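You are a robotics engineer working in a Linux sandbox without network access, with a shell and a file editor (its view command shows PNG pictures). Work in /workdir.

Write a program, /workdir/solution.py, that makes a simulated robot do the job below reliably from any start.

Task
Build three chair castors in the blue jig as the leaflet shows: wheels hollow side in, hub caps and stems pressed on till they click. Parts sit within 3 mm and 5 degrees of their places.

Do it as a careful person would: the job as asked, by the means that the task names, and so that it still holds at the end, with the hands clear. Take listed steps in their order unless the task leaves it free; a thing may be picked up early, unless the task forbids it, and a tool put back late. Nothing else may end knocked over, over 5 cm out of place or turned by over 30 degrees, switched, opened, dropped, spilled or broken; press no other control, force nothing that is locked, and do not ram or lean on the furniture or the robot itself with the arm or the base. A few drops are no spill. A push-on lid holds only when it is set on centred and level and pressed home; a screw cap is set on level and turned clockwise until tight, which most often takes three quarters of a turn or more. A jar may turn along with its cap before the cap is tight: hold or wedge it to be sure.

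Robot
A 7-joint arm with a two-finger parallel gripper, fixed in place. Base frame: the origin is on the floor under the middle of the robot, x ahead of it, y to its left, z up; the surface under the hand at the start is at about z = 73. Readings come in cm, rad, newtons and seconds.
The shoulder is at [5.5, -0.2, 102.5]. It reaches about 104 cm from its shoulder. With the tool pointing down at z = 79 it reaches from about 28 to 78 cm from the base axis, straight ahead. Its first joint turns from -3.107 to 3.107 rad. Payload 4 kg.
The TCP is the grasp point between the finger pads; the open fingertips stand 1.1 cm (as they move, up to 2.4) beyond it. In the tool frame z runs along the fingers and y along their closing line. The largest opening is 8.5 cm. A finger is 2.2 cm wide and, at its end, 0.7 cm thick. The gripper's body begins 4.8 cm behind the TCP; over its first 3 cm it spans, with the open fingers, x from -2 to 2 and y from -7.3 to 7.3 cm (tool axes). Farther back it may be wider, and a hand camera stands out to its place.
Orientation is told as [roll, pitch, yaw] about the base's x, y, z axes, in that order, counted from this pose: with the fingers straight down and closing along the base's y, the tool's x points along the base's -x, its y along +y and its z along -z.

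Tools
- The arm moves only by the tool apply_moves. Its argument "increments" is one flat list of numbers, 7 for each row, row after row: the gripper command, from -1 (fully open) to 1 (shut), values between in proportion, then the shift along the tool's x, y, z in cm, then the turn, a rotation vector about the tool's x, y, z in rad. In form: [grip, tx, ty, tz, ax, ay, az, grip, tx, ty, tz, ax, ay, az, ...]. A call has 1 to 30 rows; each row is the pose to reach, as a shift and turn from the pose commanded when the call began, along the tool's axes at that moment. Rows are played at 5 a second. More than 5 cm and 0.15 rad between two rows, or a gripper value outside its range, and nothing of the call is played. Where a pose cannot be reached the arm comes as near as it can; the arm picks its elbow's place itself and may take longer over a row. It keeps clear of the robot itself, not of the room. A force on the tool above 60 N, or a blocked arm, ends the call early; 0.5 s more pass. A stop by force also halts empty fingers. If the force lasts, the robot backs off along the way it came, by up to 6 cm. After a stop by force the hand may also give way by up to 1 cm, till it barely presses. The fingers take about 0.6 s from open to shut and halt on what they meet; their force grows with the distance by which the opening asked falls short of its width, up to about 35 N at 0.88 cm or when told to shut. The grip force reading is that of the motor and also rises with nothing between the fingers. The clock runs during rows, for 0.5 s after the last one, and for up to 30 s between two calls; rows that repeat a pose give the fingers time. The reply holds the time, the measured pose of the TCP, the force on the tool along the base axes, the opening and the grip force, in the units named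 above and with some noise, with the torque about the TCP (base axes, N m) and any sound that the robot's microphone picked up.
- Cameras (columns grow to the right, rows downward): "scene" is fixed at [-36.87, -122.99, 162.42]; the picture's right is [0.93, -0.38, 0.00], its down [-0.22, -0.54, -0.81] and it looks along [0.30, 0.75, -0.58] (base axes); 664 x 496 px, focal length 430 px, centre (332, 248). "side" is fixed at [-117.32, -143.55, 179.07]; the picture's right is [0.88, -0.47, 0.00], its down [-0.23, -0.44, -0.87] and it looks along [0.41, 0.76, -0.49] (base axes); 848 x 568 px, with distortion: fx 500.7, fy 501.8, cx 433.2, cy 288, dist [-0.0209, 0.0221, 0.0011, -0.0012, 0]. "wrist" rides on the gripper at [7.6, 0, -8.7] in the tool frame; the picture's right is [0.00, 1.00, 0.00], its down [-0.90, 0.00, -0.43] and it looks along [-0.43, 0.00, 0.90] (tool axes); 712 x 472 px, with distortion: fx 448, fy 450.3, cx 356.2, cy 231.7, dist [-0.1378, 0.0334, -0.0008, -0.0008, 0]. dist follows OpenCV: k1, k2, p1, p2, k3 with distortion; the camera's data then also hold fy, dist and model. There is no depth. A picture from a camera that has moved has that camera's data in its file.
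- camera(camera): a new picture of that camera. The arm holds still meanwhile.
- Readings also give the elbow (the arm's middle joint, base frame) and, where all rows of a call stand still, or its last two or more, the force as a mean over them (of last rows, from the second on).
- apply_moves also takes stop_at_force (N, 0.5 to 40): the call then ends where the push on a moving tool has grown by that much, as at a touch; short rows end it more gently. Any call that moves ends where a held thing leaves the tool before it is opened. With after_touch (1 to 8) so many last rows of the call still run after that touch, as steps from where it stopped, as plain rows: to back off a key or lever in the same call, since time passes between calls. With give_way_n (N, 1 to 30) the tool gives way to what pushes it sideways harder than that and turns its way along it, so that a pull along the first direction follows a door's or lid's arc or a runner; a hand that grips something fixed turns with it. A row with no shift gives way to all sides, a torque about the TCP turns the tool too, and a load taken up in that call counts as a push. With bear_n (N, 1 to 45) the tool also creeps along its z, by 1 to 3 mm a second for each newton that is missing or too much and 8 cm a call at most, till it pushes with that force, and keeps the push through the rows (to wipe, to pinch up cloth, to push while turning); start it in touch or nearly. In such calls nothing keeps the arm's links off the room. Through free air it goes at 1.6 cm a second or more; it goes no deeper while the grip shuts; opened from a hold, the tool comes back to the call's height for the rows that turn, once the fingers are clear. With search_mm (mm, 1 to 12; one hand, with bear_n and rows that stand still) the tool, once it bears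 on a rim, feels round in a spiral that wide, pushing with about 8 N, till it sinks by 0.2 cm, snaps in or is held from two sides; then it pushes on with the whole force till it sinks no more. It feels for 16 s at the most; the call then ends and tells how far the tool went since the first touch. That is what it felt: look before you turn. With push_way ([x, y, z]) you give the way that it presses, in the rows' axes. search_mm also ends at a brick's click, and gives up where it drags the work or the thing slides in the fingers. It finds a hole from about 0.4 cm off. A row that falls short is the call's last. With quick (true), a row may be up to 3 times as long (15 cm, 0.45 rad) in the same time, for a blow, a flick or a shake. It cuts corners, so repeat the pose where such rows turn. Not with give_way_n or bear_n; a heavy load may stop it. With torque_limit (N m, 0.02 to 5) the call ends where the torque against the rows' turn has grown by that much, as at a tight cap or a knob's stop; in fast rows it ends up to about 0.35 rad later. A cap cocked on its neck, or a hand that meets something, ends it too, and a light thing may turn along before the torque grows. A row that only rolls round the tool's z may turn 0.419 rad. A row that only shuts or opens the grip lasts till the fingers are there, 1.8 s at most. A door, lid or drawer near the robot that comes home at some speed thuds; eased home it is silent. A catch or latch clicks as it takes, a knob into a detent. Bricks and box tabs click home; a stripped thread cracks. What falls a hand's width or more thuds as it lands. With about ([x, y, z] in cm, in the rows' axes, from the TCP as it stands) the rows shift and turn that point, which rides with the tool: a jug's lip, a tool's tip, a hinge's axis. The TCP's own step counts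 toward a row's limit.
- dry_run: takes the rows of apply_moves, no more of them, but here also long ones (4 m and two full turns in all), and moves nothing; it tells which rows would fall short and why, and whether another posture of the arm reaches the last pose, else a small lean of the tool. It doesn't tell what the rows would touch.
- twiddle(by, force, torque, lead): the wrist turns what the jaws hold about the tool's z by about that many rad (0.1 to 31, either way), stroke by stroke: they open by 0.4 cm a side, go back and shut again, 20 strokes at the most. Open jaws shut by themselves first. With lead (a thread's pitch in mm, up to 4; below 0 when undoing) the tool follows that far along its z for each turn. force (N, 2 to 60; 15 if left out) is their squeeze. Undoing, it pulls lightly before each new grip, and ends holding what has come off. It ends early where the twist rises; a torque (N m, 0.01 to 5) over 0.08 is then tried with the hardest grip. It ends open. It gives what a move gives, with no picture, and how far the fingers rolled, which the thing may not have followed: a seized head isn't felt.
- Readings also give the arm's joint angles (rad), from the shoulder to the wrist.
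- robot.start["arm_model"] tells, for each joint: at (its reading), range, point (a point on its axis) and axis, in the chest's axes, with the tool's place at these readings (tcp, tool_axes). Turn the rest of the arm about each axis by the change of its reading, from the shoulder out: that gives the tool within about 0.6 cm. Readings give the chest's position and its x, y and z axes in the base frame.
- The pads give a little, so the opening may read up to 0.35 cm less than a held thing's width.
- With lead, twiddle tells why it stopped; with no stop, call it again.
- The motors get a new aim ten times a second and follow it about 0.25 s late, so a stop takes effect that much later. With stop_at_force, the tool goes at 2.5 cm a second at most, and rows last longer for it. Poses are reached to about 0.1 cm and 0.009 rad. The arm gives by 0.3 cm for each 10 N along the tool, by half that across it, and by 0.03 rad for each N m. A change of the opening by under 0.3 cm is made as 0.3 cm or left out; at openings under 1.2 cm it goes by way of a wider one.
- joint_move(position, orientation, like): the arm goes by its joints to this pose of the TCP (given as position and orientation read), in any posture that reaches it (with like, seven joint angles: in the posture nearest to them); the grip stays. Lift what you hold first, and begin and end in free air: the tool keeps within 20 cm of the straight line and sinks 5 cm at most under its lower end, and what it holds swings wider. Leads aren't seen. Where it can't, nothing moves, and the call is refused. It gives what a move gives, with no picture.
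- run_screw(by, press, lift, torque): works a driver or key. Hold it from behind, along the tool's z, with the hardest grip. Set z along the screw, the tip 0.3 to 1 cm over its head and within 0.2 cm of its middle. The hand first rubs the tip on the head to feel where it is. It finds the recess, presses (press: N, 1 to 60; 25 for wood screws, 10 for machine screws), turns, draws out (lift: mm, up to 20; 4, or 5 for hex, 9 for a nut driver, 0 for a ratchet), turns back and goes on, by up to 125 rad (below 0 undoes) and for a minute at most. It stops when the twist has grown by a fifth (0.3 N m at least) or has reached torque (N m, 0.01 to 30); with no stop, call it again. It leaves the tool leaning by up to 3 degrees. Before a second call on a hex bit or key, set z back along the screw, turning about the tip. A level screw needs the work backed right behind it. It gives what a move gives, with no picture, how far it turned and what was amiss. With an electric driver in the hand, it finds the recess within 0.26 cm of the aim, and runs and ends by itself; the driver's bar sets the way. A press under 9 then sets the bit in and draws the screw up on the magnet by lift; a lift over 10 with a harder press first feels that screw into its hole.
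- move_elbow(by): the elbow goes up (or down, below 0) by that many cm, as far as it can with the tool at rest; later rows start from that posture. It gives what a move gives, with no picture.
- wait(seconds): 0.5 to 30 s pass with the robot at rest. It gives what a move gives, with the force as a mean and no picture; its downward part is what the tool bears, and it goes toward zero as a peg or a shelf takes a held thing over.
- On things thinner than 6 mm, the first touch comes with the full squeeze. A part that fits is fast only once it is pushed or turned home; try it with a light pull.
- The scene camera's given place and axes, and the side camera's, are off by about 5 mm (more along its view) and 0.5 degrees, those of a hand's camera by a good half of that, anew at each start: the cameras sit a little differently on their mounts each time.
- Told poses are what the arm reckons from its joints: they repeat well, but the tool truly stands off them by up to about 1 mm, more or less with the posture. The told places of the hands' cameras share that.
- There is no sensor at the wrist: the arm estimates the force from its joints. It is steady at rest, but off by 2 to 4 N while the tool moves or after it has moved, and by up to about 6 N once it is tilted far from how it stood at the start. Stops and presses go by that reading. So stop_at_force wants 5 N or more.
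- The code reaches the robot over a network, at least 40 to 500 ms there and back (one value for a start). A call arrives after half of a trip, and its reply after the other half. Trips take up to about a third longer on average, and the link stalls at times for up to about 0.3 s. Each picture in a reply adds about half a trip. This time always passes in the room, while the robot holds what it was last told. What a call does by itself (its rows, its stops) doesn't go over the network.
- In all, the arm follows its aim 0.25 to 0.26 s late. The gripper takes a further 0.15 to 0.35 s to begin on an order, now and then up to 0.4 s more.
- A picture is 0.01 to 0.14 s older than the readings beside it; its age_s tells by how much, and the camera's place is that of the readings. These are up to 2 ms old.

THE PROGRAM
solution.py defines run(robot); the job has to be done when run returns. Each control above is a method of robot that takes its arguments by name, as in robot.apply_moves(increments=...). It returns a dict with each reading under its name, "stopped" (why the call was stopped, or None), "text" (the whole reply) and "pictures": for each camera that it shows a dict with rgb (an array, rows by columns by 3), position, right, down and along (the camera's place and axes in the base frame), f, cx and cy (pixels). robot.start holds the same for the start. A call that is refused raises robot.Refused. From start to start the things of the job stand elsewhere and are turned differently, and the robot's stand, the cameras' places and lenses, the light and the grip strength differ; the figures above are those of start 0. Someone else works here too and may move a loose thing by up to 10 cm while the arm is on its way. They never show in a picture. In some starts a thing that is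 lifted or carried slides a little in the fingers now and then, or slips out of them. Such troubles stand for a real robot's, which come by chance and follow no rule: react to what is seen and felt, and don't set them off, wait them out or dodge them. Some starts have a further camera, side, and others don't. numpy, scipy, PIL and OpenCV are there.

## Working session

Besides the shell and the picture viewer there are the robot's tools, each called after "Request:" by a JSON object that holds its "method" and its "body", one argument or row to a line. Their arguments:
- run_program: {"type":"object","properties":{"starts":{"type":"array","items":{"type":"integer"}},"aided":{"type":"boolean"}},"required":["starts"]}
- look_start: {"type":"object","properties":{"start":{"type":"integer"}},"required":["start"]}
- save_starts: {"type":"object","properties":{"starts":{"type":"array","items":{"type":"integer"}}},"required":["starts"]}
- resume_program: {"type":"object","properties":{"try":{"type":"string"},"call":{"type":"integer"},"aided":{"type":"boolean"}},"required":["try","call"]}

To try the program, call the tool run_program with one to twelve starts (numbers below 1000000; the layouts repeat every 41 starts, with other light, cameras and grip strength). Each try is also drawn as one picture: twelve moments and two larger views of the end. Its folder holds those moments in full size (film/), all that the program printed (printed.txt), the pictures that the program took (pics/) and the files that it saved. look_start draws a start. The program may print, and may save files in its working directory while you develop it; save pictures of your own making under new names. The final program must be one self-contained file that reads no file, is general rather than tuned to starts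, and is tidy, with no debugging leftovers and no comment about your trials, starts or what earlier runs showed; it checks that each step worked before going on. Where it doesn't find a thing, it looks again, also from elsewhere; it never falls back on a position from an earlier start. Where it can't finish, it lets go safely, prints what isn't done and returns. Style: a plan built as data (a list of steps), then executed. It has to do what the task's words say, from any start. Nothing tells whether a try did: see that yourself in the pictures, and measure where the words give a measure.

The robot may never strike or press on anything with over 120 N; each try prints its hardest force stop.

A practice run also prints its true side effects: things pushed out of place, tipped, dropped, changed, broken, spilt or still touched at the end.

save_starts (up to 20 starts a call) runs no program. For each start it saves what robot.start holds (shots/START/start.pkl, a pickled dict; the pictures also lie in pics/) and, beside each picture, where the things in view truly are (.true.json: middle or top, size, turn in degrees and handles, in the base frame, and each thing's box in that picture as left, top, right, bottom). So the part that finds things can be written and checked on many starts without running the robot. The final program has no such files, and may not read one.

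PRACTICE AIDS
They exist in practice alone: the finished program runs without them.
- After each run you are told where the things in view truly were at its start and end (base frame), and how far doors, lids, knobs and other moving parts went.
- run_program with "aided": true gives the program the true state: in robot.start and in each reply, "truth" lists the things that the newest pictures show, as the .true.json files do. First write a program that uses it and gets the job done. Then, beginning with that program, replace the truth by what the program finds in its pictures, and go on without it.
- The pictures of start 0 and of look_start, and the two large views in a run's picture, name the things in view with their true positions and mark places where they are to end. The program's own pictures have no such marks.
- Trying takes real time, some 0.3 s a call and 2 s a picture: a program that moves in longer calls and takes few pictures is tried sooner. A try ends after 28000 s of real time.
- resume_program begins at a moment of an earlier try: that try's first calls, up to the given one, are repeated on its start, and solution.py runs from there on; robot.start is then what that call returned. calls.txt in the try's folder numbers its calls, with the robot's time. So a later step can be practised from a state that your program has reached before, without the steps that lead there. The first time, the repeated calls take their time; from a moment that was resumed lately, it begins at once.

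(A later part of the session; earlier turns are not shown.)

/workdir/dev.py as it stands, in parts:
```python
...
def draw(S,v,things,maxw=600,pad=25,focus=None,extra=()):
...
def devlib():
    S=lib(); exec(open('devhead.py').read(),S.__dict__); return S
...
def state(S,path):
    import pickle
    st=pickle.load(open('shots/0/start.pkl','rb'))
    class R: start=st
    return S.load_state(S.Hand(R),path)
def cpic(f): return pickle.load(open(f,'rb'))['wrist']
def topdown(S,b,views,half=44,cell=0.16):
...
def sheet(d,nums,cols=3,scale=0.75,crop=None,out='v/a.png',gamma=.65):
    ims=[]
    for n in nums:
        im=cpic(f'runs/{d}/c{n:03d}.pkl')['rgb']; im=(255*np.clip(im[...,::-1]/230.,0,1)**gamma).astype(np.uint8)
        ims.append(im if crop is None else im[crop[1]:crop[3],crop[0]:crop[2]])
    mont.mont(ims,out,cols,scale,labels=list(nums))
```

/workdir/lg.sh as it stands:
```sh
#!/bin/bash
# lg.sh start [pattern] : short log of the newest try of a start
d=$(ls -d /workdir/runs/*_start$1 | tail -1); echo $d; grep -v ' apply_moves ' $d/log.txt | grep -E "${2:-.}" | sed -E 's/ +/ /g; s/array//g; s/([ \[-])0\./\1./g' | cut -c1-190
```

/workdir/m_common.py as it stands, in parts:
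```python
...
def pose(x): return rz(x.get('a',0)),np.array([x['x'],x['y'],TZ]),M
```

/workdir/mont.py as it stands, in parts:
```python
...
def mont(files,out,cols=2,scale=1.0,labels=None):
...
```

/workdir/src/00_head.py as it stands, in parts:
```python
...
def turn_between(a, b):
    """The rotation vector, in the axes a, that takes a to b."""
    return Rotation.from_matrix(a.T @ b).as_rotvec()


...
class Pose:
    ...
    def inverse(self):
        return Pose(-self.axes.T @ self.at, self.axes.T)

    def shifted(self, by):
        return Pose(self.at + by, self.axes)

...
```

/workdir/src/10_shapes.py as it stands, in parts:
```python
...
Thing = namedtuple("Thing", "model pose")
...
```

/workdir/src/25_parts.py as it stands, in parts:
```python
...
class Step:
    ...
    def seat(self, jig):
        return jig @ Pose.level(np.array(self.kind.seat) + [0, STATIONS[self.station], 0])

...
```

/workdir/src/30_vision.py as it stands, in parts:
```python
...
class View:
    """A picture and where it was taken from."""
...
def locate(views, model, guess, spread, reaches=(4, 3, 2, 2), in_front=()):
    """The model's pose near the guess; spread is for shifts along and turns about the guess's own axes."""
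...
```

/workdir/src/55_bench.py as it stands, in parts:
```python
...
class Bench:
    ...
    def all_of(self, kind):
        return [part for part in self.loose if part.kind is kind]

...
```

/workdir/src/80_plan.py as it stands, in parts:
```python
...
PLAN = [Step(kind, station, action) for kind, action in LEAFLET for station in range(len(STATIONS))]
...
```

```bash
cd /workdir; ./lg.sh 1 'held|MISHAP|TEXT' | head -40; grep -B2 -A3 'left the tool' runs/014_start{1,3}/log.txt | grep apply | cut -c6-200
```

```text
/workdir/runs/014_start1
#31 held [ .001 -.011 -.002] [-. -.001 -. ] .84 | [-.086 -.009 -.038] [.001 .033 . ] .83 |
 TEXT stopped in row 11: the force on the tool changed by as much as was asked; the commanded pose now lies on the row's line, as far along as the tool got
#43 held [ .025 -.007 .008] [-. .001 . ] .79 | [-.131 -.006 .156] [-. .032 -. ] .79 |
 TEXT stopped in row 5: the force on the tool changed by as much as was asked; the commanded pose now lies on the row's line, as far along as the tool got
#55 held [-.011 -.001 -.01 ] [-. .001 . ] .84 | [-.047 -.001 .037] [. .007 . ] .82 |
#67 held [ .029 -.009 -.023] [ .001 -.001 -. ] .64 | [ .061 -.011 -.055] [ .006 .003 -. ] .63 |
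#81 MISHAP the part is no longer between the fingers
#95 held [-.008 .004 .014] [ .001 -.001 -. ] .61 | [-.032 .003 .035] [ .006 -.003 . ] .66 |
#121 held [-.045 -.004 .051] [-. .007 . ] .74 | [-.052 -.004 .061] [-. .008 . ] .73 |
 TEXT stopped in row 17: the force on the tool changed by as much as was asked; the commanded pose now lies on the row's line, as far along as the tool got
#133 held [ .014 -.007 -.045] [-. -.005 . ] .78 | [ .029 -.005 -.062] [-.001 -.005 . ] .77 |
#136 held [ .024 .018 -.02 ] [ .001 -.002 .004] .72 | [ .046 .014 -.046] [.004 .003 .003] .71 |
#147 held [-.007 -.009 -.044] [ .001 -.002 -.006] .78 | [ .029 -.006 -.088] [ .003 .003 -.006] .76 |
#150 held [ .012 . -.014] [ . . -.] .67 | [ .071 .008 -.081] [.001 .011 .001] .74 |
#161 held [-.098 -.001 -.035] [-. -.001 .003] .76 | [-.099 -.001 -.036] [-.001 -.001 .003] .77 |
#164 held [ .012 .018 -.004] [ .001 -.002 .003] .67 | [-.009 .018 .027] [ .005 -.012 .005] .69 |
#175 held [-.031 -.007 .032] [ . .003 -. ] .59 | [ .014 -.025 -.043] [.003 .028 . ] .61 |
#187 held [-.042 -.008 .006] [ . .002 -. ] .61 | [ .011 -.012 -.076] [ .001 .027 -. ] .66 |
 TEXT stopped in row 8: the held thing left the tool; the commanded pose is now the measured one
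#200 MISHAP the hand did not get there (stopped in row 8: the held thing left the tool; the commanded pose is now the measured one)
#214 held [-.031 .006 .026] [-. .003 . ] .57 | [ .006 .004 -.022] [-.003 .032 -. ] .64 |
#226 held [-.012 -.013 .006] [-. -. -.] .80 | [ .022 -.005 -.058] [-.001 -.442 . ] .80 |
#245 held [ .049 -.009 .017] [-. -. -.] .91 | [ .099 -.002 -.153] [ . -.5 -. ] .94 |
 TEXT stopped in row 15: the held thing left the tool; the commanded pose is now the measured one
#263 MISHAP the hand did not get there (stopped in row 15: the held thing left the tool; the commanded pose is now the measured one)
#435 MISHAP no part stayed where it was seen
#577 MISHAP no part stayed where it was seen
#701 MISHAP no part stayed where it was seen
014_start1/log.txt-#199 apply_moves t=379.6 {} p=[45.9, -20.08, 75.5] o=[0.005, 0.004, 2.618] f=[-0.7, 1.1, 3.7] w=5.44 g=28.1  
014_start1/log.txt:#200 apply_moves t=381.8 {} p=[43.51, -29.3, 83.5] o=[0.0, 0.0, 2.595] f=[-1.9, 0.3, 2.2] w=0.0 g=2.9 stopped in row 8: the held thing left the too {'stopped in row 8': 'the he
014_start1/log.txt-#202 apply_moves t=382.7 {} p=[43.51, -29.3, 83.37] o=[-0.002, 0.0, 2.595] f=[-2.2, 0.2, 2.4] w=0.0 g=22.2  
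014_start1/log.txt-#203 apply_moves t=384.4 {} p=[43.51, -29.29, 83.38] o=[-0.002, 0.0, 2.595] f=[-2.3, 0.1, 2.4] w=8.51 g=0.2  
014_start1/log.txt-#204 apply_moves t=386.4 {} p=[44.56, -30.31, 90.24] o=[0.004, 0.003, 2.361] f=[-1.4, 2.0, 0.2] w=8.51 g=0.1  
014_start1/log.txt-#262 apply_moves t=473.8 {} p=[41.46, -65.53, 75.72] o=[-0.001, -0.145, -0.522] f=[-2.1, 1.2, 2.9] w=2.41 g=28.2  
014_start1/log.txt:#263 apply_moves t=477.2 {} p=[41.15, -56.53, 83.82] o=[-0.002, -0.14, 0.616] f=[-1.1, -0.9, -0.1] w=0.0 g=20.1 stopped in row 15: the held thing left the to {'stopped in row 1
014_start1/log.txt-#265 apply_moves t=478.0 {} p=[41.16, -56.51, 83.33] o=[-0.002, -0.14, 0.616] f=[-0.3, 0.6, 2.3] w=0.0 g=19.8  
014_start1/log.txt-#266 apply_moves t=479.8 {} p=[41.16, -56.52, 83.36] o=[-0.002, -0.14, 0.616] f=[-0.3, 0.8, 2.1] w=8.47 g=0.0  
014_start1/log.txt-#267 apply_moves t=484.4 {} p=[42.19, -57.54, 90.23] o=[0.0, -0.002, 2.358] f=[-2.1, 0.8, 1.0] w=8.47 g=0.0  
014_start3/log.txt-#52 apply_moves t=102.7 {} p=[54.78, -42.25, 78.9] o=[0.004, 0.0, 0.525] f=[-0.2, -0.9, 1.5] w=0.81 g=27.7  
014_start3/log.txt:#53 apply_moves t=106.4 {} p=[46.58, -24.44, 86.76] o=[0.0, 0.007, 1.977] f=[-0.9, -0.6, 0.0] w=0.0 g=23.0 stopped in row 17: the held thing left the to {'stopped in row 17': '
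014_start3/log.txt-#55 apply_moves t=107.5 {} p=[46.6, -24.41, 83.36] o=[0.0, 0.005, 1.976] f=[-1.2, -0.9, 1.0] w=0.0 g=22.4  
014_start3/log.txt-#56 apply_moves t=109.3 {} p=[46.58, -24.39, 83.36] o=[0.0, 0.007, 1.978] f=[-1.0, -1.0, 0.9] w=8.53 g=0.1  
014_start3/log.txt-#57 apply_moves t=112.8 {} p=[48.03, -24.47, 90.22] o=[0.001, 0.0, 3.141] f=[-0.8, -1.9, -0.7] w=8.53 g=0.1  
```

```bash
cd /workdir; ./lg.sh 2 | sed -n '/hub cap of castor 1/,$p' | head -50; ./lg.sh 4 | sed -n '/body of castor 3/,/upper wheel of castor 1/p'
```

```text
#194 above hub cap of castor 1 .1 2.4 0 (([ .079, -.005, . ]), .87)
#196 above hub cap of castor 1 .02 2.4 0 (([-.009, .011, . ]), .8)
#198 down [-.007 .015 . ] .83 [-.075 -.029 -.015]
#199 shut 2.41 [-.022 -.069 -.015]
#201 held [-.017 -.006 .004] [-. -. -.] .83 | [ .023 -.009 -.068] [-. -.445 . ] .86 |
#201 jig [-.014 -.028 -.006] .93 .43
#202 enter 0 False [-.089 .026 -.566] [-1.2 .5 2.6]
#202 lower [-.089 .026 .134] [-1.2 .5 2.6]
#208 press 7 snap [-.029 -.094 -.006] [-2.2 3.8 15.3]
#212 after [-.036 -.019 .112] [.011 .009 . ] .97 1.0
#214 above hub cap of castor 2 .47 2.4 0 (([.017, .07 , . ]), .88)
#216 down [-.014 .027 . ] .88 [.019 .025 .046]
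#217 shut 2.41 [.003 .031 .046]
#219 held [-.009 -.007 .002] [-. -.001 . ] .87 | [-.046 -.006 -.017] [ . -.49 -. ] .93 |
#219 jig [-.024 -.025 .008] .94 .42
#220 enter 0 False [-.05 -.058 -.6 ] [-1.6 .5 2.9]
#220 lower [-.05 -.058 .1 ] [-1.6 .5 2.9]
#226 press 7 snap [ .01 -.188 -.03 ] [-3.3 3.4 16.9]
#230 after [ .025 -.045 .071] [.016 .007 . ] .93 1.0
#233 above hub cap of castor 3 2.04 2.4 8 (([-.009, -.006, . ]), .88)
#235 down [-.077 .01 . ] .85 [-.046 -.019 -.084]
#236 shut 2.37 [-.022 -.05 -.082]
#239 held [ .017 -.007 .013] [-. -. .] .90 | [-.035 -.005 .087] [ . -.014 -. ] .92 |
#239 jig [-.013 .007 -.003] .85 .31
 TEXT stopped in row 9: the force on the tool changed by as much as was asked; the commanded pose now lies on the row's line, as far along as the tool got
#240 enter 0 True [ .014 -.12 .071] [-1.5 .2 1.6]
#242 held [-.004 -. .008] [-. -. -.] .91 | [-.045 .001 .064] [-. -.013 . ] .93 |
#242 jig [-.019 .012 -.007] .83 .32
 TEXT stopped in row 9: the force on the tool changed by as much as was asked; the commanded pose now lies on the row's line, as far along as the tool got
#243 enter 1 True [-.042 -.109 .068] [-1.2 .7 .8]
 TEXT stopped in row 7: the force on the tool changed by as much as was asked; the commanded pose now lies on the row's line, as far along as the tool got
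#245 enter 2 True [-.007 -.085 .058] [-1.9 1.3 1.7]
 TEXT stopped in row 8: the force on the tool changed by as much as was asked; the commanded pose now lies on the row's line, as far along as the tool got
#247 enter 3 True [ .012 -.061 .058] [-.2 -.7 1.9]
 TEXT stopped in row 9: the force on the tool changed by as much as was asked; the commanded pose now lies on the row's line, as far along as the tool got
#249 enter 4 True [-.013 -.065 .098] [-2. .3 1.9]
 TEXT stopped in row 9: the force on the tool changed by as much as was asked; the commanded pose now lies on the row's line, as far along as the tool got
#251 enter 5 True [ .063 -.034 .078] [-2.5 -.3 .5]
 TEXT stopped in row 9: the force on the tool changed by as much as was asked; the commanded pose now lies on the row's line, as far along as the tool got
#253 enter 6 True [-.016 -.098 .088] [-1.5 .7 1.2]
 TEXT stopped in row 8: the force on the tool changed by as much as was asked; the commanded pose now lies on the row's line, as far along as the tool got
#255 enter 7 True [ .059 -.013 .108] [-1.2 .4 1.7]
 TEXT stopped in row 9: the force on the tool changed by as much as was asked; the commanded pose now lies on the row's line, as far along as the tool got
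#257 enter 8 True [ .018 -.07 .078] [-1.7 .5 2.9]
 TEXT stopped in row 9: the force on the tool changed by as much as was asked; the commanded pose now lies on the row's line, as far along as the tool got
#259 enter 9 True [ .006 -.012 .098] [-2. -.3 1.9]
 TEXT stopped in row 8: the force on the tool changed by as much as was asked; the commanded pose now lies on the row's line, as far along as the tool got
#261 enter 10 True [ .046 -.091 .128] [-1. .6 2.2]
 TEXT stopped in row 8: the force on the tool changed by as much as was asked; the commanded pose now lies on the row's line, as far along as the tool got
#263 enter 11 True [-.002 .001 .068] [-1.5 .7 1.9]
#147 above body of castor 3 2.18 4.8 8 (([-.107, .033, . ]), .68)
#149 down [-.02 .008 . ] .58 [-.024 -.064 -.027]
#150 shut 4.6 [-.036 -.061 -.04 ]
#152 held [-.086 -.003 -.045] [-. -.003 .021] .53 | [-.075 -.006 -.097] [-.005 -.017 .043] .77 |
#152 jig [ .025 -.023 -.001] .98 .26
#153 enter 0 False [-.036 .004 -.77 ] [ 1.1 -1.2 -.7]
#154 lower [ .044 -.046 1.26 ] [ 1.4 -.8 .6]
#155 held [-.118 .002 .002] [ . .004 -.018] .66 | [-.125 .002 . ] [-.004 .021 .007] .71 |
#155 jig [ .02 -.016 .007] .9 .26
#159 after [-.084 -.028 .255] [-.003 .01 -.019] .58 .93
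#161 above upper wheel of castor 1 .01 5.5 0 (([.004, .034, . ]), .82)
```

```bash
cd /workdir; ls runs/014_start1/c2[0-7]*.pkl runs/014_start3/c0[56]*.pkl | sed 's/.*\///' | tr '\n' ' '; python -c "
from dev import *
sheet('014_start1',[201,205,264,268],cols=4,scale=.62,out='v/a.png')
sheet('014_start3',[54,58,60],cols=4,scale=.62,out='v/b.png')
sheet('014_start2',[219,233,235,239],cols=4,scale=1.47,crop=(200,100,500,300),out='v/d.png')
mont.mont(['v/a.png','v/b.png','v/d.png'],'v/c.png',1,labels=['','',''])"
```

```text
c201.pkl c205.pkl c207.pkl c209.pkl c211.pkl c214.pkl c219.pkl c221.pkl c223.pkl c226.pkl c238.pkl c240.pkl c242.pkl c245.pkl c256.pkl c259.pkl c261.pkl c264.pkl c268.pkl c270.pkl c272.pkl c274.pkl c276.pkl c278.pkl c051.pkl c054.pkl c058.pkl c060.pkl c062.pkl c064.pkl c066.pkl c068.pkl 
```

View /workdir/v/c.png

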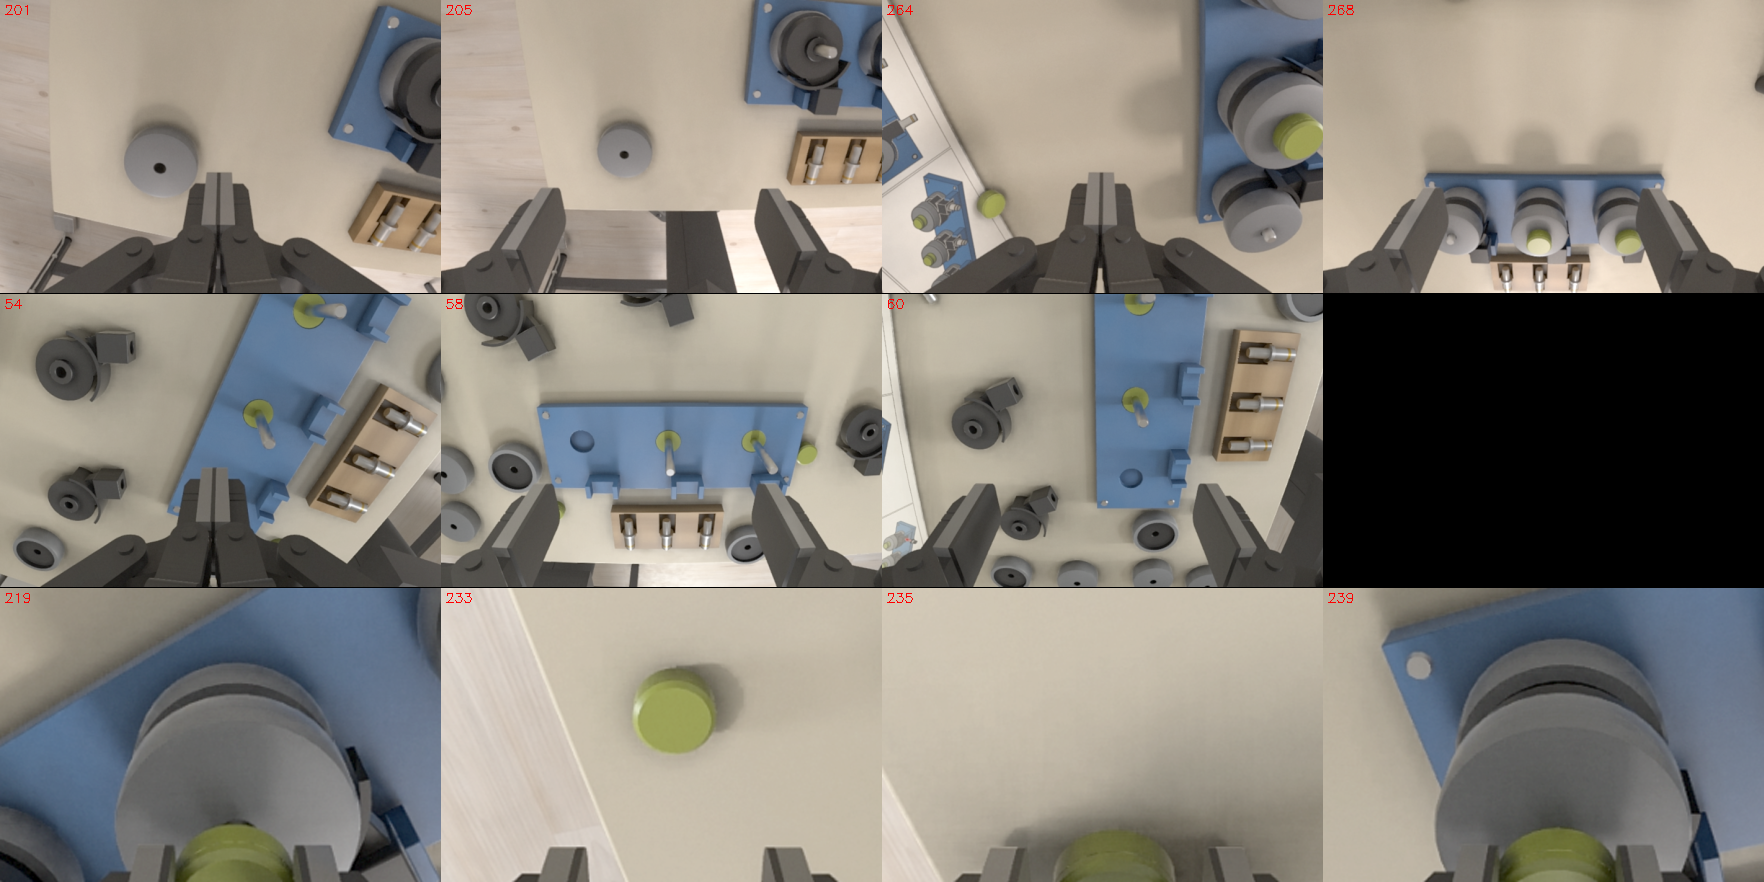

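```bash
cd /workdir; ls runs/014_start3/film; python -c "
from dev import *
sheet('014_start3',[62,64,66,68,70,72,74,76,78],cols=3,scale=.7,out='v/a.png')" 2>&1 | tail -1; ls runs/014_start3/c0[6-9]*
```

```text
00_0s.png
01_12s.png
02_31s.png
03_43s.png
04_68s.png
05_86s.png
06_98s.png
07_123s.png
08_139s.png
09_156s.png
10_186s.png
11_197s.png
runs/014_start3/c060.pkl
runs/014_start3/c062.pkl
runs/014_start3/c064.pkl
runs/014_start3/c066.pkl
runs/014_start3/c068.pkl
runs/014_start3/c070.pkl
runs/014_start3/c072.pkl
runs/014_start3/c074.pkl
runs/014_start3/c076.pkl
runs/014_start3/c078.pkl
runs/014_start3/c080.pkl
runs/014_start3/c082.pkl
runs/014_start3/c084.pkl
runs/014_start3/c086.pkl
runs/014_start3/c088.pkl
runs/014_start3/c090.pkl
runs/014_start3/c092.pkl
runs/014_start3/c096.pkl
runs/014_start3/c098.pkl
```

View /workdir/runs/014_start3/film.png

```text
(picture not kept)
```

```bash
cd /workdir; python - <<'E'
from dev import *
S=devlib(); d='014_start3'
b=state(S,sorted(glob.glob(f'runs/{d}/state*.pkl'))[-1]); ims=[]
fs=sorted(glob.glob(f'runs/{d}/c*.pkl'))
for sel in (fs[:10],[f for f in fs if f[-7:-4]>='058']):
    V=[S.View(cpic(f),b.hand.mount,8.515) for f in sel]
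    im,P,px=topdown(S,b,V,cell=.11); ims.append(im)
    for q in ((54.78,-42.25,73),(46.58,-24.44,73)): cv2.circle(im,px(np.array(q)),4,(0,0,255))
mont.mont(ims,'v/a.png',2)
E
```

```text
(no output)
```

View /workdir/v/a.png

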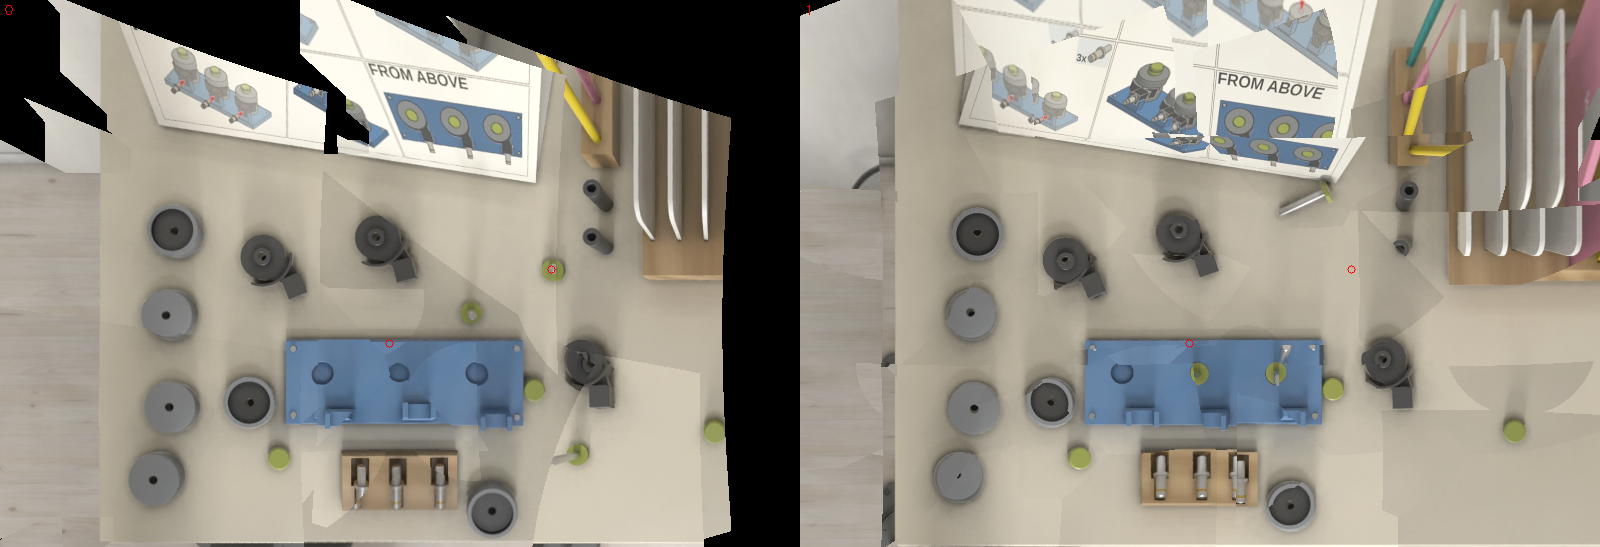

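```bash
cd /workdir; cat > t_b.py <<'E'
from dev import *
S=devlib(); ims=[]
d='014_start4'; b=state(S,f'runs/{d}/state144.pkl') if 0 else state(S,sorted(glob.glob(f'runs/{d}/state*.pkl'))[8])
part=b.all_of(S.CASTOR_BODY)[0]
v=S.View(cpic(f'runs/{d}/c149.pkl'),b.hand.mount,5.8); f=S.locate([v],S.BODY,part.pose,S.TURNING_ON_TABLE); held=v.tool.inverse()@f.pose
ims.append(draw(S,v,[S.Thing(S.BODY,f.pose)],560))
for n in (152,155):
    v=S.View(cpic(f'runs/{d}/c{n}.pkl'),b.hand.mount,4.6); f=S.locate([v],S.BODY,v.tool@held,(.2,.2,.2,.03,.03,.1),(8,6,4,3,2,2)); p=b.jig.inverse()@f.pose
    print(p.at,S.turn_between(np.eye(3),p.axes),f.support,(v.tool.inverse()@f.pose).at-held.at)
    ims.append(draw(S,v,[S.Thing(S.BODY,f.pose),S.Thing(S.JIG,b.jig)],560,focus=[0]))
v=S.View(cpic(f'runs/{d}/c159.pkl'),b.hand.mount,5.6); ims.append(draw(S,v,[S.Thing(S.BODY,S.PLAN[8].seat(b.jig)),S.Thing(S.JIG,b.jig)],560,focus=[0]))
d='014_start2'; b=state(S,sorted(glob.glob(f'runs/{d}/state*.pkl'))[-1])
for n,z in ((242,6.2),(230,4.8)):
    v=S.View(cpic(f'runs/{d}/c{n}.pkl'),b.hand.mount,2.4 if n==242 else 3.4); st=2 if n==242 else 1
    f=S.locate([v],S.CAP,S.PLAN[12+st].seat(b.jig).shifted([0,0,z-4.8]),(.2,.2,.02,0,0,0)); print(b.jig.inverse()(f.pose.at))
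    ims.append(draw(S,v,[S.Thing(S.CAP,f.pose),S.Thing(S.WHEEL_HOLLOW_DOWN,S.PLAN[9+st].seat(b.jig))],560,pad=10))
mont.mont(ims,'v/a.png',3)
E
python t_b.py
```

```text
[-0.182  8.491  5.826] [ 0.012 -0.02  -0.017] 0.5032029151916504 [-0.283  0.044  0.255]
[0.465 8.621 2.772] [ 0.011 -0.101  0.045] 0.3645092248916626 [ 0.21   0.017 -0.194]
[0.001 8.523 6.193]
[-0.008 -0.068  4.805]
```

View /workdir/v/a.png

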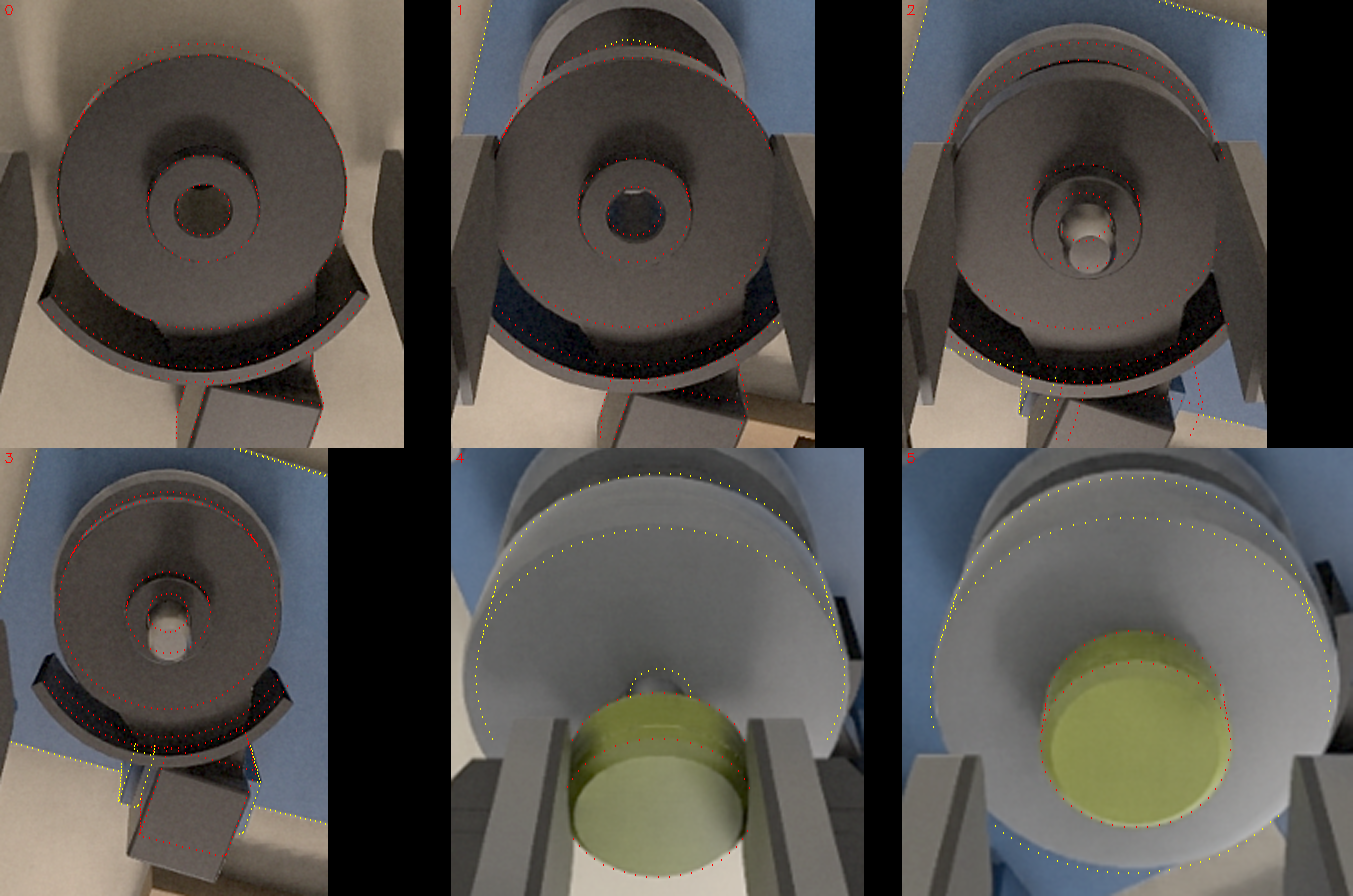

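```bash
cd /workdir; ls; wc -l src/*.py; cat src/00_head.py src/10_shapes.py src/20_models.py src/25_parts.py
```

```text
base.py
build.py
c0.py
cal.pkl
dev.py
devhead.py
e1.py
e2.py
e3.py
e4.py
e5.py
fit.py
geo.py
jig.pkl
lg.sh
m_common.py
m_fing.py
m_jig.py
m_parts.py
m_parts2.py
mont.py
pics
probe.py
runs
shots
solution.py
src
start0
t_b.py
t_cal.py
t_col.py
t_jig.py
t_map.py
t_scan.py
v
   86 src/00_head.py
  141 src/10_shapes.py
   88 src/20_models.py
   53 src/25_parts.py
  198 src/30_vision.py
   55 src/40_find.py
  114 src/45_scan.py
  129 src/50_hand.py
  111 src/55_bench.py
  123 src/60_pick.py
  143 src/70_fit.py
   40 src/80_plan.py
 1281 total
"""Builds three chair castors in the blue jig, in the order of the leaflet.

Parts are found by their outlines in the hand camera's pictures. Lengths are
in cm, angles in rad, forces in N.
"""
from collections import namedtuple
from dataclasses import dataclass
from functools import cached_property

import cv2
import numpy as np
from scipy.spatial.transform import Rotation

PI = np.pi
UP = np.array([0.0, 0.0, 1.0])


# ---------------------------------------------------------------- geometry

def turn(vector):
    return Rotation.from_rotvec(vector).as_matrix()


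def turn_between(a, b):
    """The rotation vector, in the axes a, that takes a to b."""
    return Rotation.from_matrix(a.T @ b).as_rotvec()


def wrap(angle):
    return (angle + PI) % (2 * PI) - PI


def gap(a, b):
    """Distance between two places, seen from above."""
    return float(np.hypot(a[0] - b[0], a[1] - b[1]))


def bearing(vector):
    return float(np.arctan2(vector[1], vector[0]))


@dataclass
class Pose:
    at: np.ndarray
    axes: np.ndarray

    @staticmethod
    def level(at, yaw=0.0):
        return Pose(np.array(at, float), turn(yaw * UP))

    @property
    def yaw(self):
        return bearing(self.axes[:, 0])

    @property
    def lean(self):
        return float(np.arccos(np.clip(self.axes[2, 2], -1, 1)))

    def __call__(self, points):
        return np.asarray(points, float) @ self.axes.T + self.at

    def __matmul__(self, other):
        return Pose(self(other.at), self.axes @ other.axes)

    def inverse(self):
        return Pose(-self.axes.T @ self.at, self.axes.T)

    def shifted(self, by):
        return Pose(self.at + by, self.axes)

    def nudged(self, step):
        """Shifted by step[:3] and turned by step[3:], both in the outer axes."""
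        return Pose(self.at + step[:3], turn(step[3:6]) @ self.axes)


FINGERS_DOWN = np.diag([-1.0, 1.0, -1.0])


def hand_down(at, yaw, lean=(0, 0, 0)):
    """A tool pose with the fingers down, then turned about its own axes by lean; the camera looks toward yaw."""
    return Pose(np.array(at, float), turn(yaw * UP) @ FINGERS_DOWN @ turn(lean))


def heading(tool):
    """The yaw of a tool pose, told by its closing line."""
    return wrap(bearing(tool.axes[:, 1]) - PI / 2)
# ------------------------------------------------------------------ shapes
# A model is a list of shapes. A shape gives points on the edges that a camera
# may see (with their tangents), tells which points it hides from that camera,
# and how far points are from it.

EDGE_SPACING = 0.15
SKIN = 0.02
ALONG_X = turn([0, PI / 2, 0])


def join(pieces):
    return tuple(np.concatenate(column) for column in zip(*pieces))


def line_points(a, b):
    length = np.linalg.norm(b - a)
    count = max(2, int(length / EDGE_SPACING))
    share = (np.arange(count)[:, None] + 0.5) / count
    return a + share * (b - a), np.tile((b - a) / length, (count, 1))


def arc_points(radius, z, span=(0, 2 * PI)):
    count = max(24, int(radius * (span[1] - span[0]) / EDGE_SPACING))
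    angle = span[0] + (np.arange(count) + 0.5) / count * (span[1] - span[0])
    cos, sin = np.cos(angle), np.sin(angle)
    return np.stack([radius * cos, radius * sin, 0 * cos + z], 1), np.stack([-sin, cos, 0 * cos], 1)


class Shape:
    solid = False

    def __init__(self, at, axes, drawn):
        self.frame = Pose(np.array(at, float), np.eye(3) if axes is None else axes)
        self.inward = self.frame.inverse()
        self.drawn = drawn

    def edges(self, eye):
        points, tangents = self.own_edges(self.inward(eye))
        return self.frame(points), tangents @ self.frame.axes.T

    def hides(self, points, eye):
        start = self.inward(points)
        way = self.inward(eye) - start
        enter, leave = self.crossing(start, np.where(np.abs(way) < 1e-9, 1e-9, way))
        return (leave > enter) & (leave > 0) & (enter < 1)

    def distance(self, points):
        beyond = self.beyond(self.inward(points))
        return np.linalg.norm(np.maximum(beyond, 0), axis=1) + np.minimum(beyond.max(1), 0)


class Line(Shape):
    def __init__(self, a, b):
        super().__init__((0, 0, 0), None, True)
        self.ends = np.array([a, b], float)

    def own_edges(self, eye):
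        return line_points(*self.ends)


class Arc(Shape):
    def __init__(self, radius, at, axes=None, span=(0, 2 * PI)):
        super().__init__(at, axes, True)
        self.radius, self.span = radius, span

    def own_edges(self, eye):
        return arc_points(self.radius, 0, self.span)


class Box(Shape):
    solid = True

    def __init__(self, xs, ys, zs, axes=None, drawn=True):
        super().__init__((0, 0, 0), axes, drawn)
        self.low, self.high = np.sort(np.array([xs, ys, zs], float), 1).T

    def own_edges(self, eye):
        corners = [np.where([n & 1, n & 2, n & 4], self.high, self.low) for n in range(8)]
        return join(line_points(corners[n], corners[n | bit])
                    for n in range(8) for bit in (1, 2, 4) if not n & bit)

    def crossing(self, start, way):
        a, b = (self.low + SKIN - start) / way, (self.high - SKIN - start) / way
        return np.minimum(a, b).max(1), np.maximum(a, b).min(1)

    def beyond(self, points):
        return np.maximum(self.low - points, points - self.high)


class Rod(Shape):
    solid = True

    def __init__(self, radius, ends, at=(0, 0, 0), axes=None, drawn=True):
        super().__init__(at, axes, drawn)
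        self.radius, self.ends = radius, ends

    def own_edges(self, eye):
        pieces = [arc_points(self.radius, z) for z in self.ends]
        spread = np.arccos(min(1.0, self.radius / max(np.hypot(*eye[:2]), 1e-9)))
        for angle in (bearing(eye) - spread, bearing(eye) + spread):
            flank = self.radius * np.array([np.cos(angle), np.sin(angle), 0])
            pieces.append(line_points(flank + self.ends[0] * UP, flank + self.ends[1] * UP))
        return join(pieces)

    def crossing(self, start, way):
        a = (self.ends[0] + SKIN - start[:, 2]) / way[:, 2]
        b = (self.ends[1] - SKIN - start[:, 2]) / way[:, 2]
        square = (way[:, :2] ** 2).sum(1)
        middle = -(start[:, :2] * way[:, :2]).sum(1) / square
        outside = ((start[:, :2] ** 2).sum(1) - (self.radius - SKIN) ** 2) / square
        half = np.sqrt(np.maximum(middle ** 2 - outside, 0))
        return np.maximum(np.minimum(a, b), middle - half), np.minimum(np.maximum(a, b), middle + half)

    def beyond(self, points):
        return np.stack([np.hypot(points[:, 0], points[:, 1]) - self.radius,
                         np.maximum(self.ends[0] - points[:, 2], points[:, 2] - self.ends[1])], 1)


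Thing = namedtuple("Thing", "model pose")


def hidden(points, eye, things):
    mask = np.zeros(len(points), bool)
    for model, pose in things:
        inward = pose.inverse()
        own_points, own_eye = inward(points), inward(eye)
        for shape in model:
            if shape.solid:
                mask |= shape.hides(own_points, own_eye)
    return mask


def distances(points, things):
    """How far each point is from the nearest of the things."""
    nearest = np.full(len(points), np.inf)
    for model, pose in things:
        own_points = pose.inverse()(points)
        for shape in model:
            if shape.solid:
                nearest = np.minimum(nearest, shape.distance(own_points))
    return nearest
# ------------------------------------------------------------------ models
# The jig's origin is the middle pocket, level with the plate's top; x points
# from the cradles to the pockets. A part's origin is on its axis, at its
# underside; a stem's is on its axis at the front of its collar.

PLATE = 1.2
STATIONS = (-8.5, 0.0, 8.5)
SOCKET = np.array([-5.25, -1.9, 1.04])
AXLE_LENGTH = 6.0
STEM_PIN = 1.8


def jig_model():
    shapes = [Box((-5.56, 3.6), (-13.5, 12.5), (-PLATE, 0))]
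    for y in STATIONS:
        cradle = y + SOCKET[1]
        shapes += [Arc(1.225, (0, y, 0)),
                   Box((-5.27, -3.82), (cradle - 1.2, cradle + 1.2), (-0.1, 1.3)),
                   Box((-5.27, -3.82), (cradle - 1.59, cradle - 1.11), (-0.1, 2.155)),
                   Box((-5.27, -3.82), (cradle + 1.11, cradle + 1.59), (-0.1, 2.155))]
    return shapes


def body_model():
    hood = np.radians([135, 255])
    shapes = [Rod(2.38, (0.47, 1.6)), Rod(0.89, (0, 2.08)), Arc(0.42, (0, 0, 2.08)),
              Box((SOCKET[0], -2.98), (-2.93, -0.87), (0, 2.08)), Arc(0.465, SOCKET, ALONG_X),
              Arc(2.83, (0, 0, 2.08), span=hood), Arc(3.1, (0, 0, 2.08), span=hood),
              Arc(3.1, (0, 0, 0), span=hood)]
    return shapes + [Box((2.84, 3.06), (-0.4, 0.4), (0, 2.08), turn(angle * UP), drawn=False)
                     for angle in np.linspace(hood[0] + 0.13, hood[1] - 0.13, 8)]


JIG = jig_model()
BODY = body_model()
AXLE = [Rod(1.2, (0, 0.5)), Rod(0.4, (0.5, AXLE_LENGTH - 0.1))]
WHEEL_HOLLOW_UP = [Rod(2.68, (0.03, 1.72)), Arc(2.22, (0, 0, 1.75)), Arc(0.43, (0, 0, 1.25))]
WHEEL_HOLLOW_DOWN = [Rod(2.68, (0.03, 1.72)), Arc(0.44, (0, 0, 1.75))]
CAP = [Rod(1.19, (0, 0.9))]
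STEM = [Rod(0.45, (0, STEM_PIN - 0.03), axes=ALONG_X), Rod(0.8, (-0.32, 0), axes=ALONG_X),
        Rod(0.55, (-2.5, -0.32), axes=ALONG_X)]

TRAY_SLOTS = [(0.16, y, 1.62) for y in (-4.5, 0.0, 4.5)]
TRAY = [Box((-2.88, 2.88), (-6.38, 6.38), (0, 1.4))] + [
    Line((-0.1, y + side, 1.4), (2.6, y + side, 1.4)) for _, y, _ in TRAY_SLOTS for side in (-0.95, 0.95)]

FULL_OPENING = 8.515
PAD_HALF_WIDTH = 1.1
PAD_THICKNESS = 0.655
PAD_LENGTH = 3.75


def fingertip(opening):
    """How far the fingertips stand beyond the TCP: each finger swings on a link."""
    return 1.1 + np.sqrt(5.715 ** 2 - (3.65 - (FULL_OPENING - opening) / 2) ** 2) - 4.398


def finger_solids(opening, margin=0.0):
    """The pads and the links behind them, in the tool's axes."""
    tip, inner = fingertip(opening), opening / 2
    layers = [(PAD_HALF_WIDTH, 0.7, 0.0, PAD_LENGTH), (0.8, 1.45, 0.7, PAD_LENGTH),
              (1.4, 2.3, 3.0, 5.0), (1.9, 3.1, 4.2, 7.5)]
    return [Box((-wide - margin, wide + margin), (side * (inner - margin), side * (inner + thick + margin)),
                (tip - top, tip - bottom + margin), drawn=False)
            for side in (-1, 1) for wide, thick, bottom, top in layers]


def hand_points(opening):
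    """Points on the undersides of the fingers, the gripper's body and the camera, in the tool's axes."""
    boxes = finger_solids(opening) + [Box((-2.2, 2.2), (-7.3, 7.3), (-8, -4.8)), Box((4, 10.5), (-5, 5), (-10, -6.8))]
    grids = [np.meshgrid(*(np.linspace(box.low[n], box.high[n], int((box.high - box.low)[n] / 0.45) + 2)
                           for n in (0, 1)), box.high[2]) for box in boxes]
    return np.concatenate([np.stack(grid, -1).reshape(-1, 3) for grid in grids])


def pad_outline():
    """The edges of the open pads that the hand camera sees best."""
    tip, wide = fingertip(FULL_OPENING), PAD_HALF_WIDTH
    lines = []
    for side in (-1, 1):
        inner, outer = side * FULL_OPENING / 2, side * (FULL_OPENING / 2 + PAD_THICKNESS)
        lines += [Line((-wide, inner, tip - 0.5), (-wide, inner, tip - 3.2)),
                  Line((wide, outer, tip - 0.5), (wide, outer, tip - 3.6)),
                  Line((-0.7, inner, tip - 0.05), (0.7, inner, tip - 0.05)),
                  Line((wide, inner, tip - 0.45), (wide, outer, tip - 0.45))]
    return lines


# A way to hold a part: the point between the fingertips in the part's axes,
# the hand's yaw against the part's (None for any), the width there, and how
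# much less it is liked than the best.
Grip = namedtuple("Grip", "tips yaw width cost")


@dataclass(frozen=True, eq=False)
class Kind:
    """A kind of part: it goes to its seat (in a station's axes) along way, and meets its mate entry before it."""
    name: str
    model: list
    seat: tuple
    entry: float
    grips: tuple
    round: bool = True
    way: tuple = (0, 0, -1)


PAST_HOOD = np.radians(15)

AXLE_PIN = Kind("axle", AXLE, (0, 0, -0.5), 0.5, (Grip((0, 0, 3.4), None, 0.8, 0),))
LOWER_WHEEL = Kind("lower wheel", WHEEL_HOLLOW_UP, (0, 0, 0), 5.5, (Grip((0, 0, 0.3), None, 5.5, 0),))
CASTOR_BODY = Kind("body", BODY, (0, 0, 1.3), 4.2,
                   (Grip((0, 0, 0.68), PAST_HOOD, 4.8, 0), Grip((0, 0, 1.68), None, 1.8, 1.5)), round=False)
UPPER_WHEEL = Kind("upper wheel", WHEEL_HOLLOW_DOWN, (0, 0, 2.92), 2.08, (Grip((0, 0, 0.45), None, 5.5, 0),))
HUB_CAP = Kind("hub cap", CAP, (0, 0, 4.8), 0.7, (Grip((0, 0, 0.2), None, 2.4, 0),))
CASTOR_STEM = Kind("stem", STEM, tuple(SOCKET + [0, 0, 1.3]), STEM_PIN, (Grip((-1.47, 0, -0.2), 0.0, 1.1, 0),),
                   round=False, way=(1, 0, 0))
KINDS = (AXLE_PIN, LOWER_WHEEL, CASTOR_BODY, UPPER_WHEEL, HUB_CAP, CASTOR_STEM)


@dataclass(eq=False)
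class Part:
    kind: Kind
    pose: Pose
    support: float = 1.0

    @property
    def thing(self):
        return Thing(self.kind.model, self.pose)


@dataclass(frozen=True)
class Step:
    kind: Kind
    station: int
    action: object

    def seat(self, jig):
        return jig @ Pose.level(np.array(self.kind.seat) + [0, STATIONS[self.station], 0])

    def __str__(self):
        return f"{self.kind.name} of castor {self.station + 1}"
```

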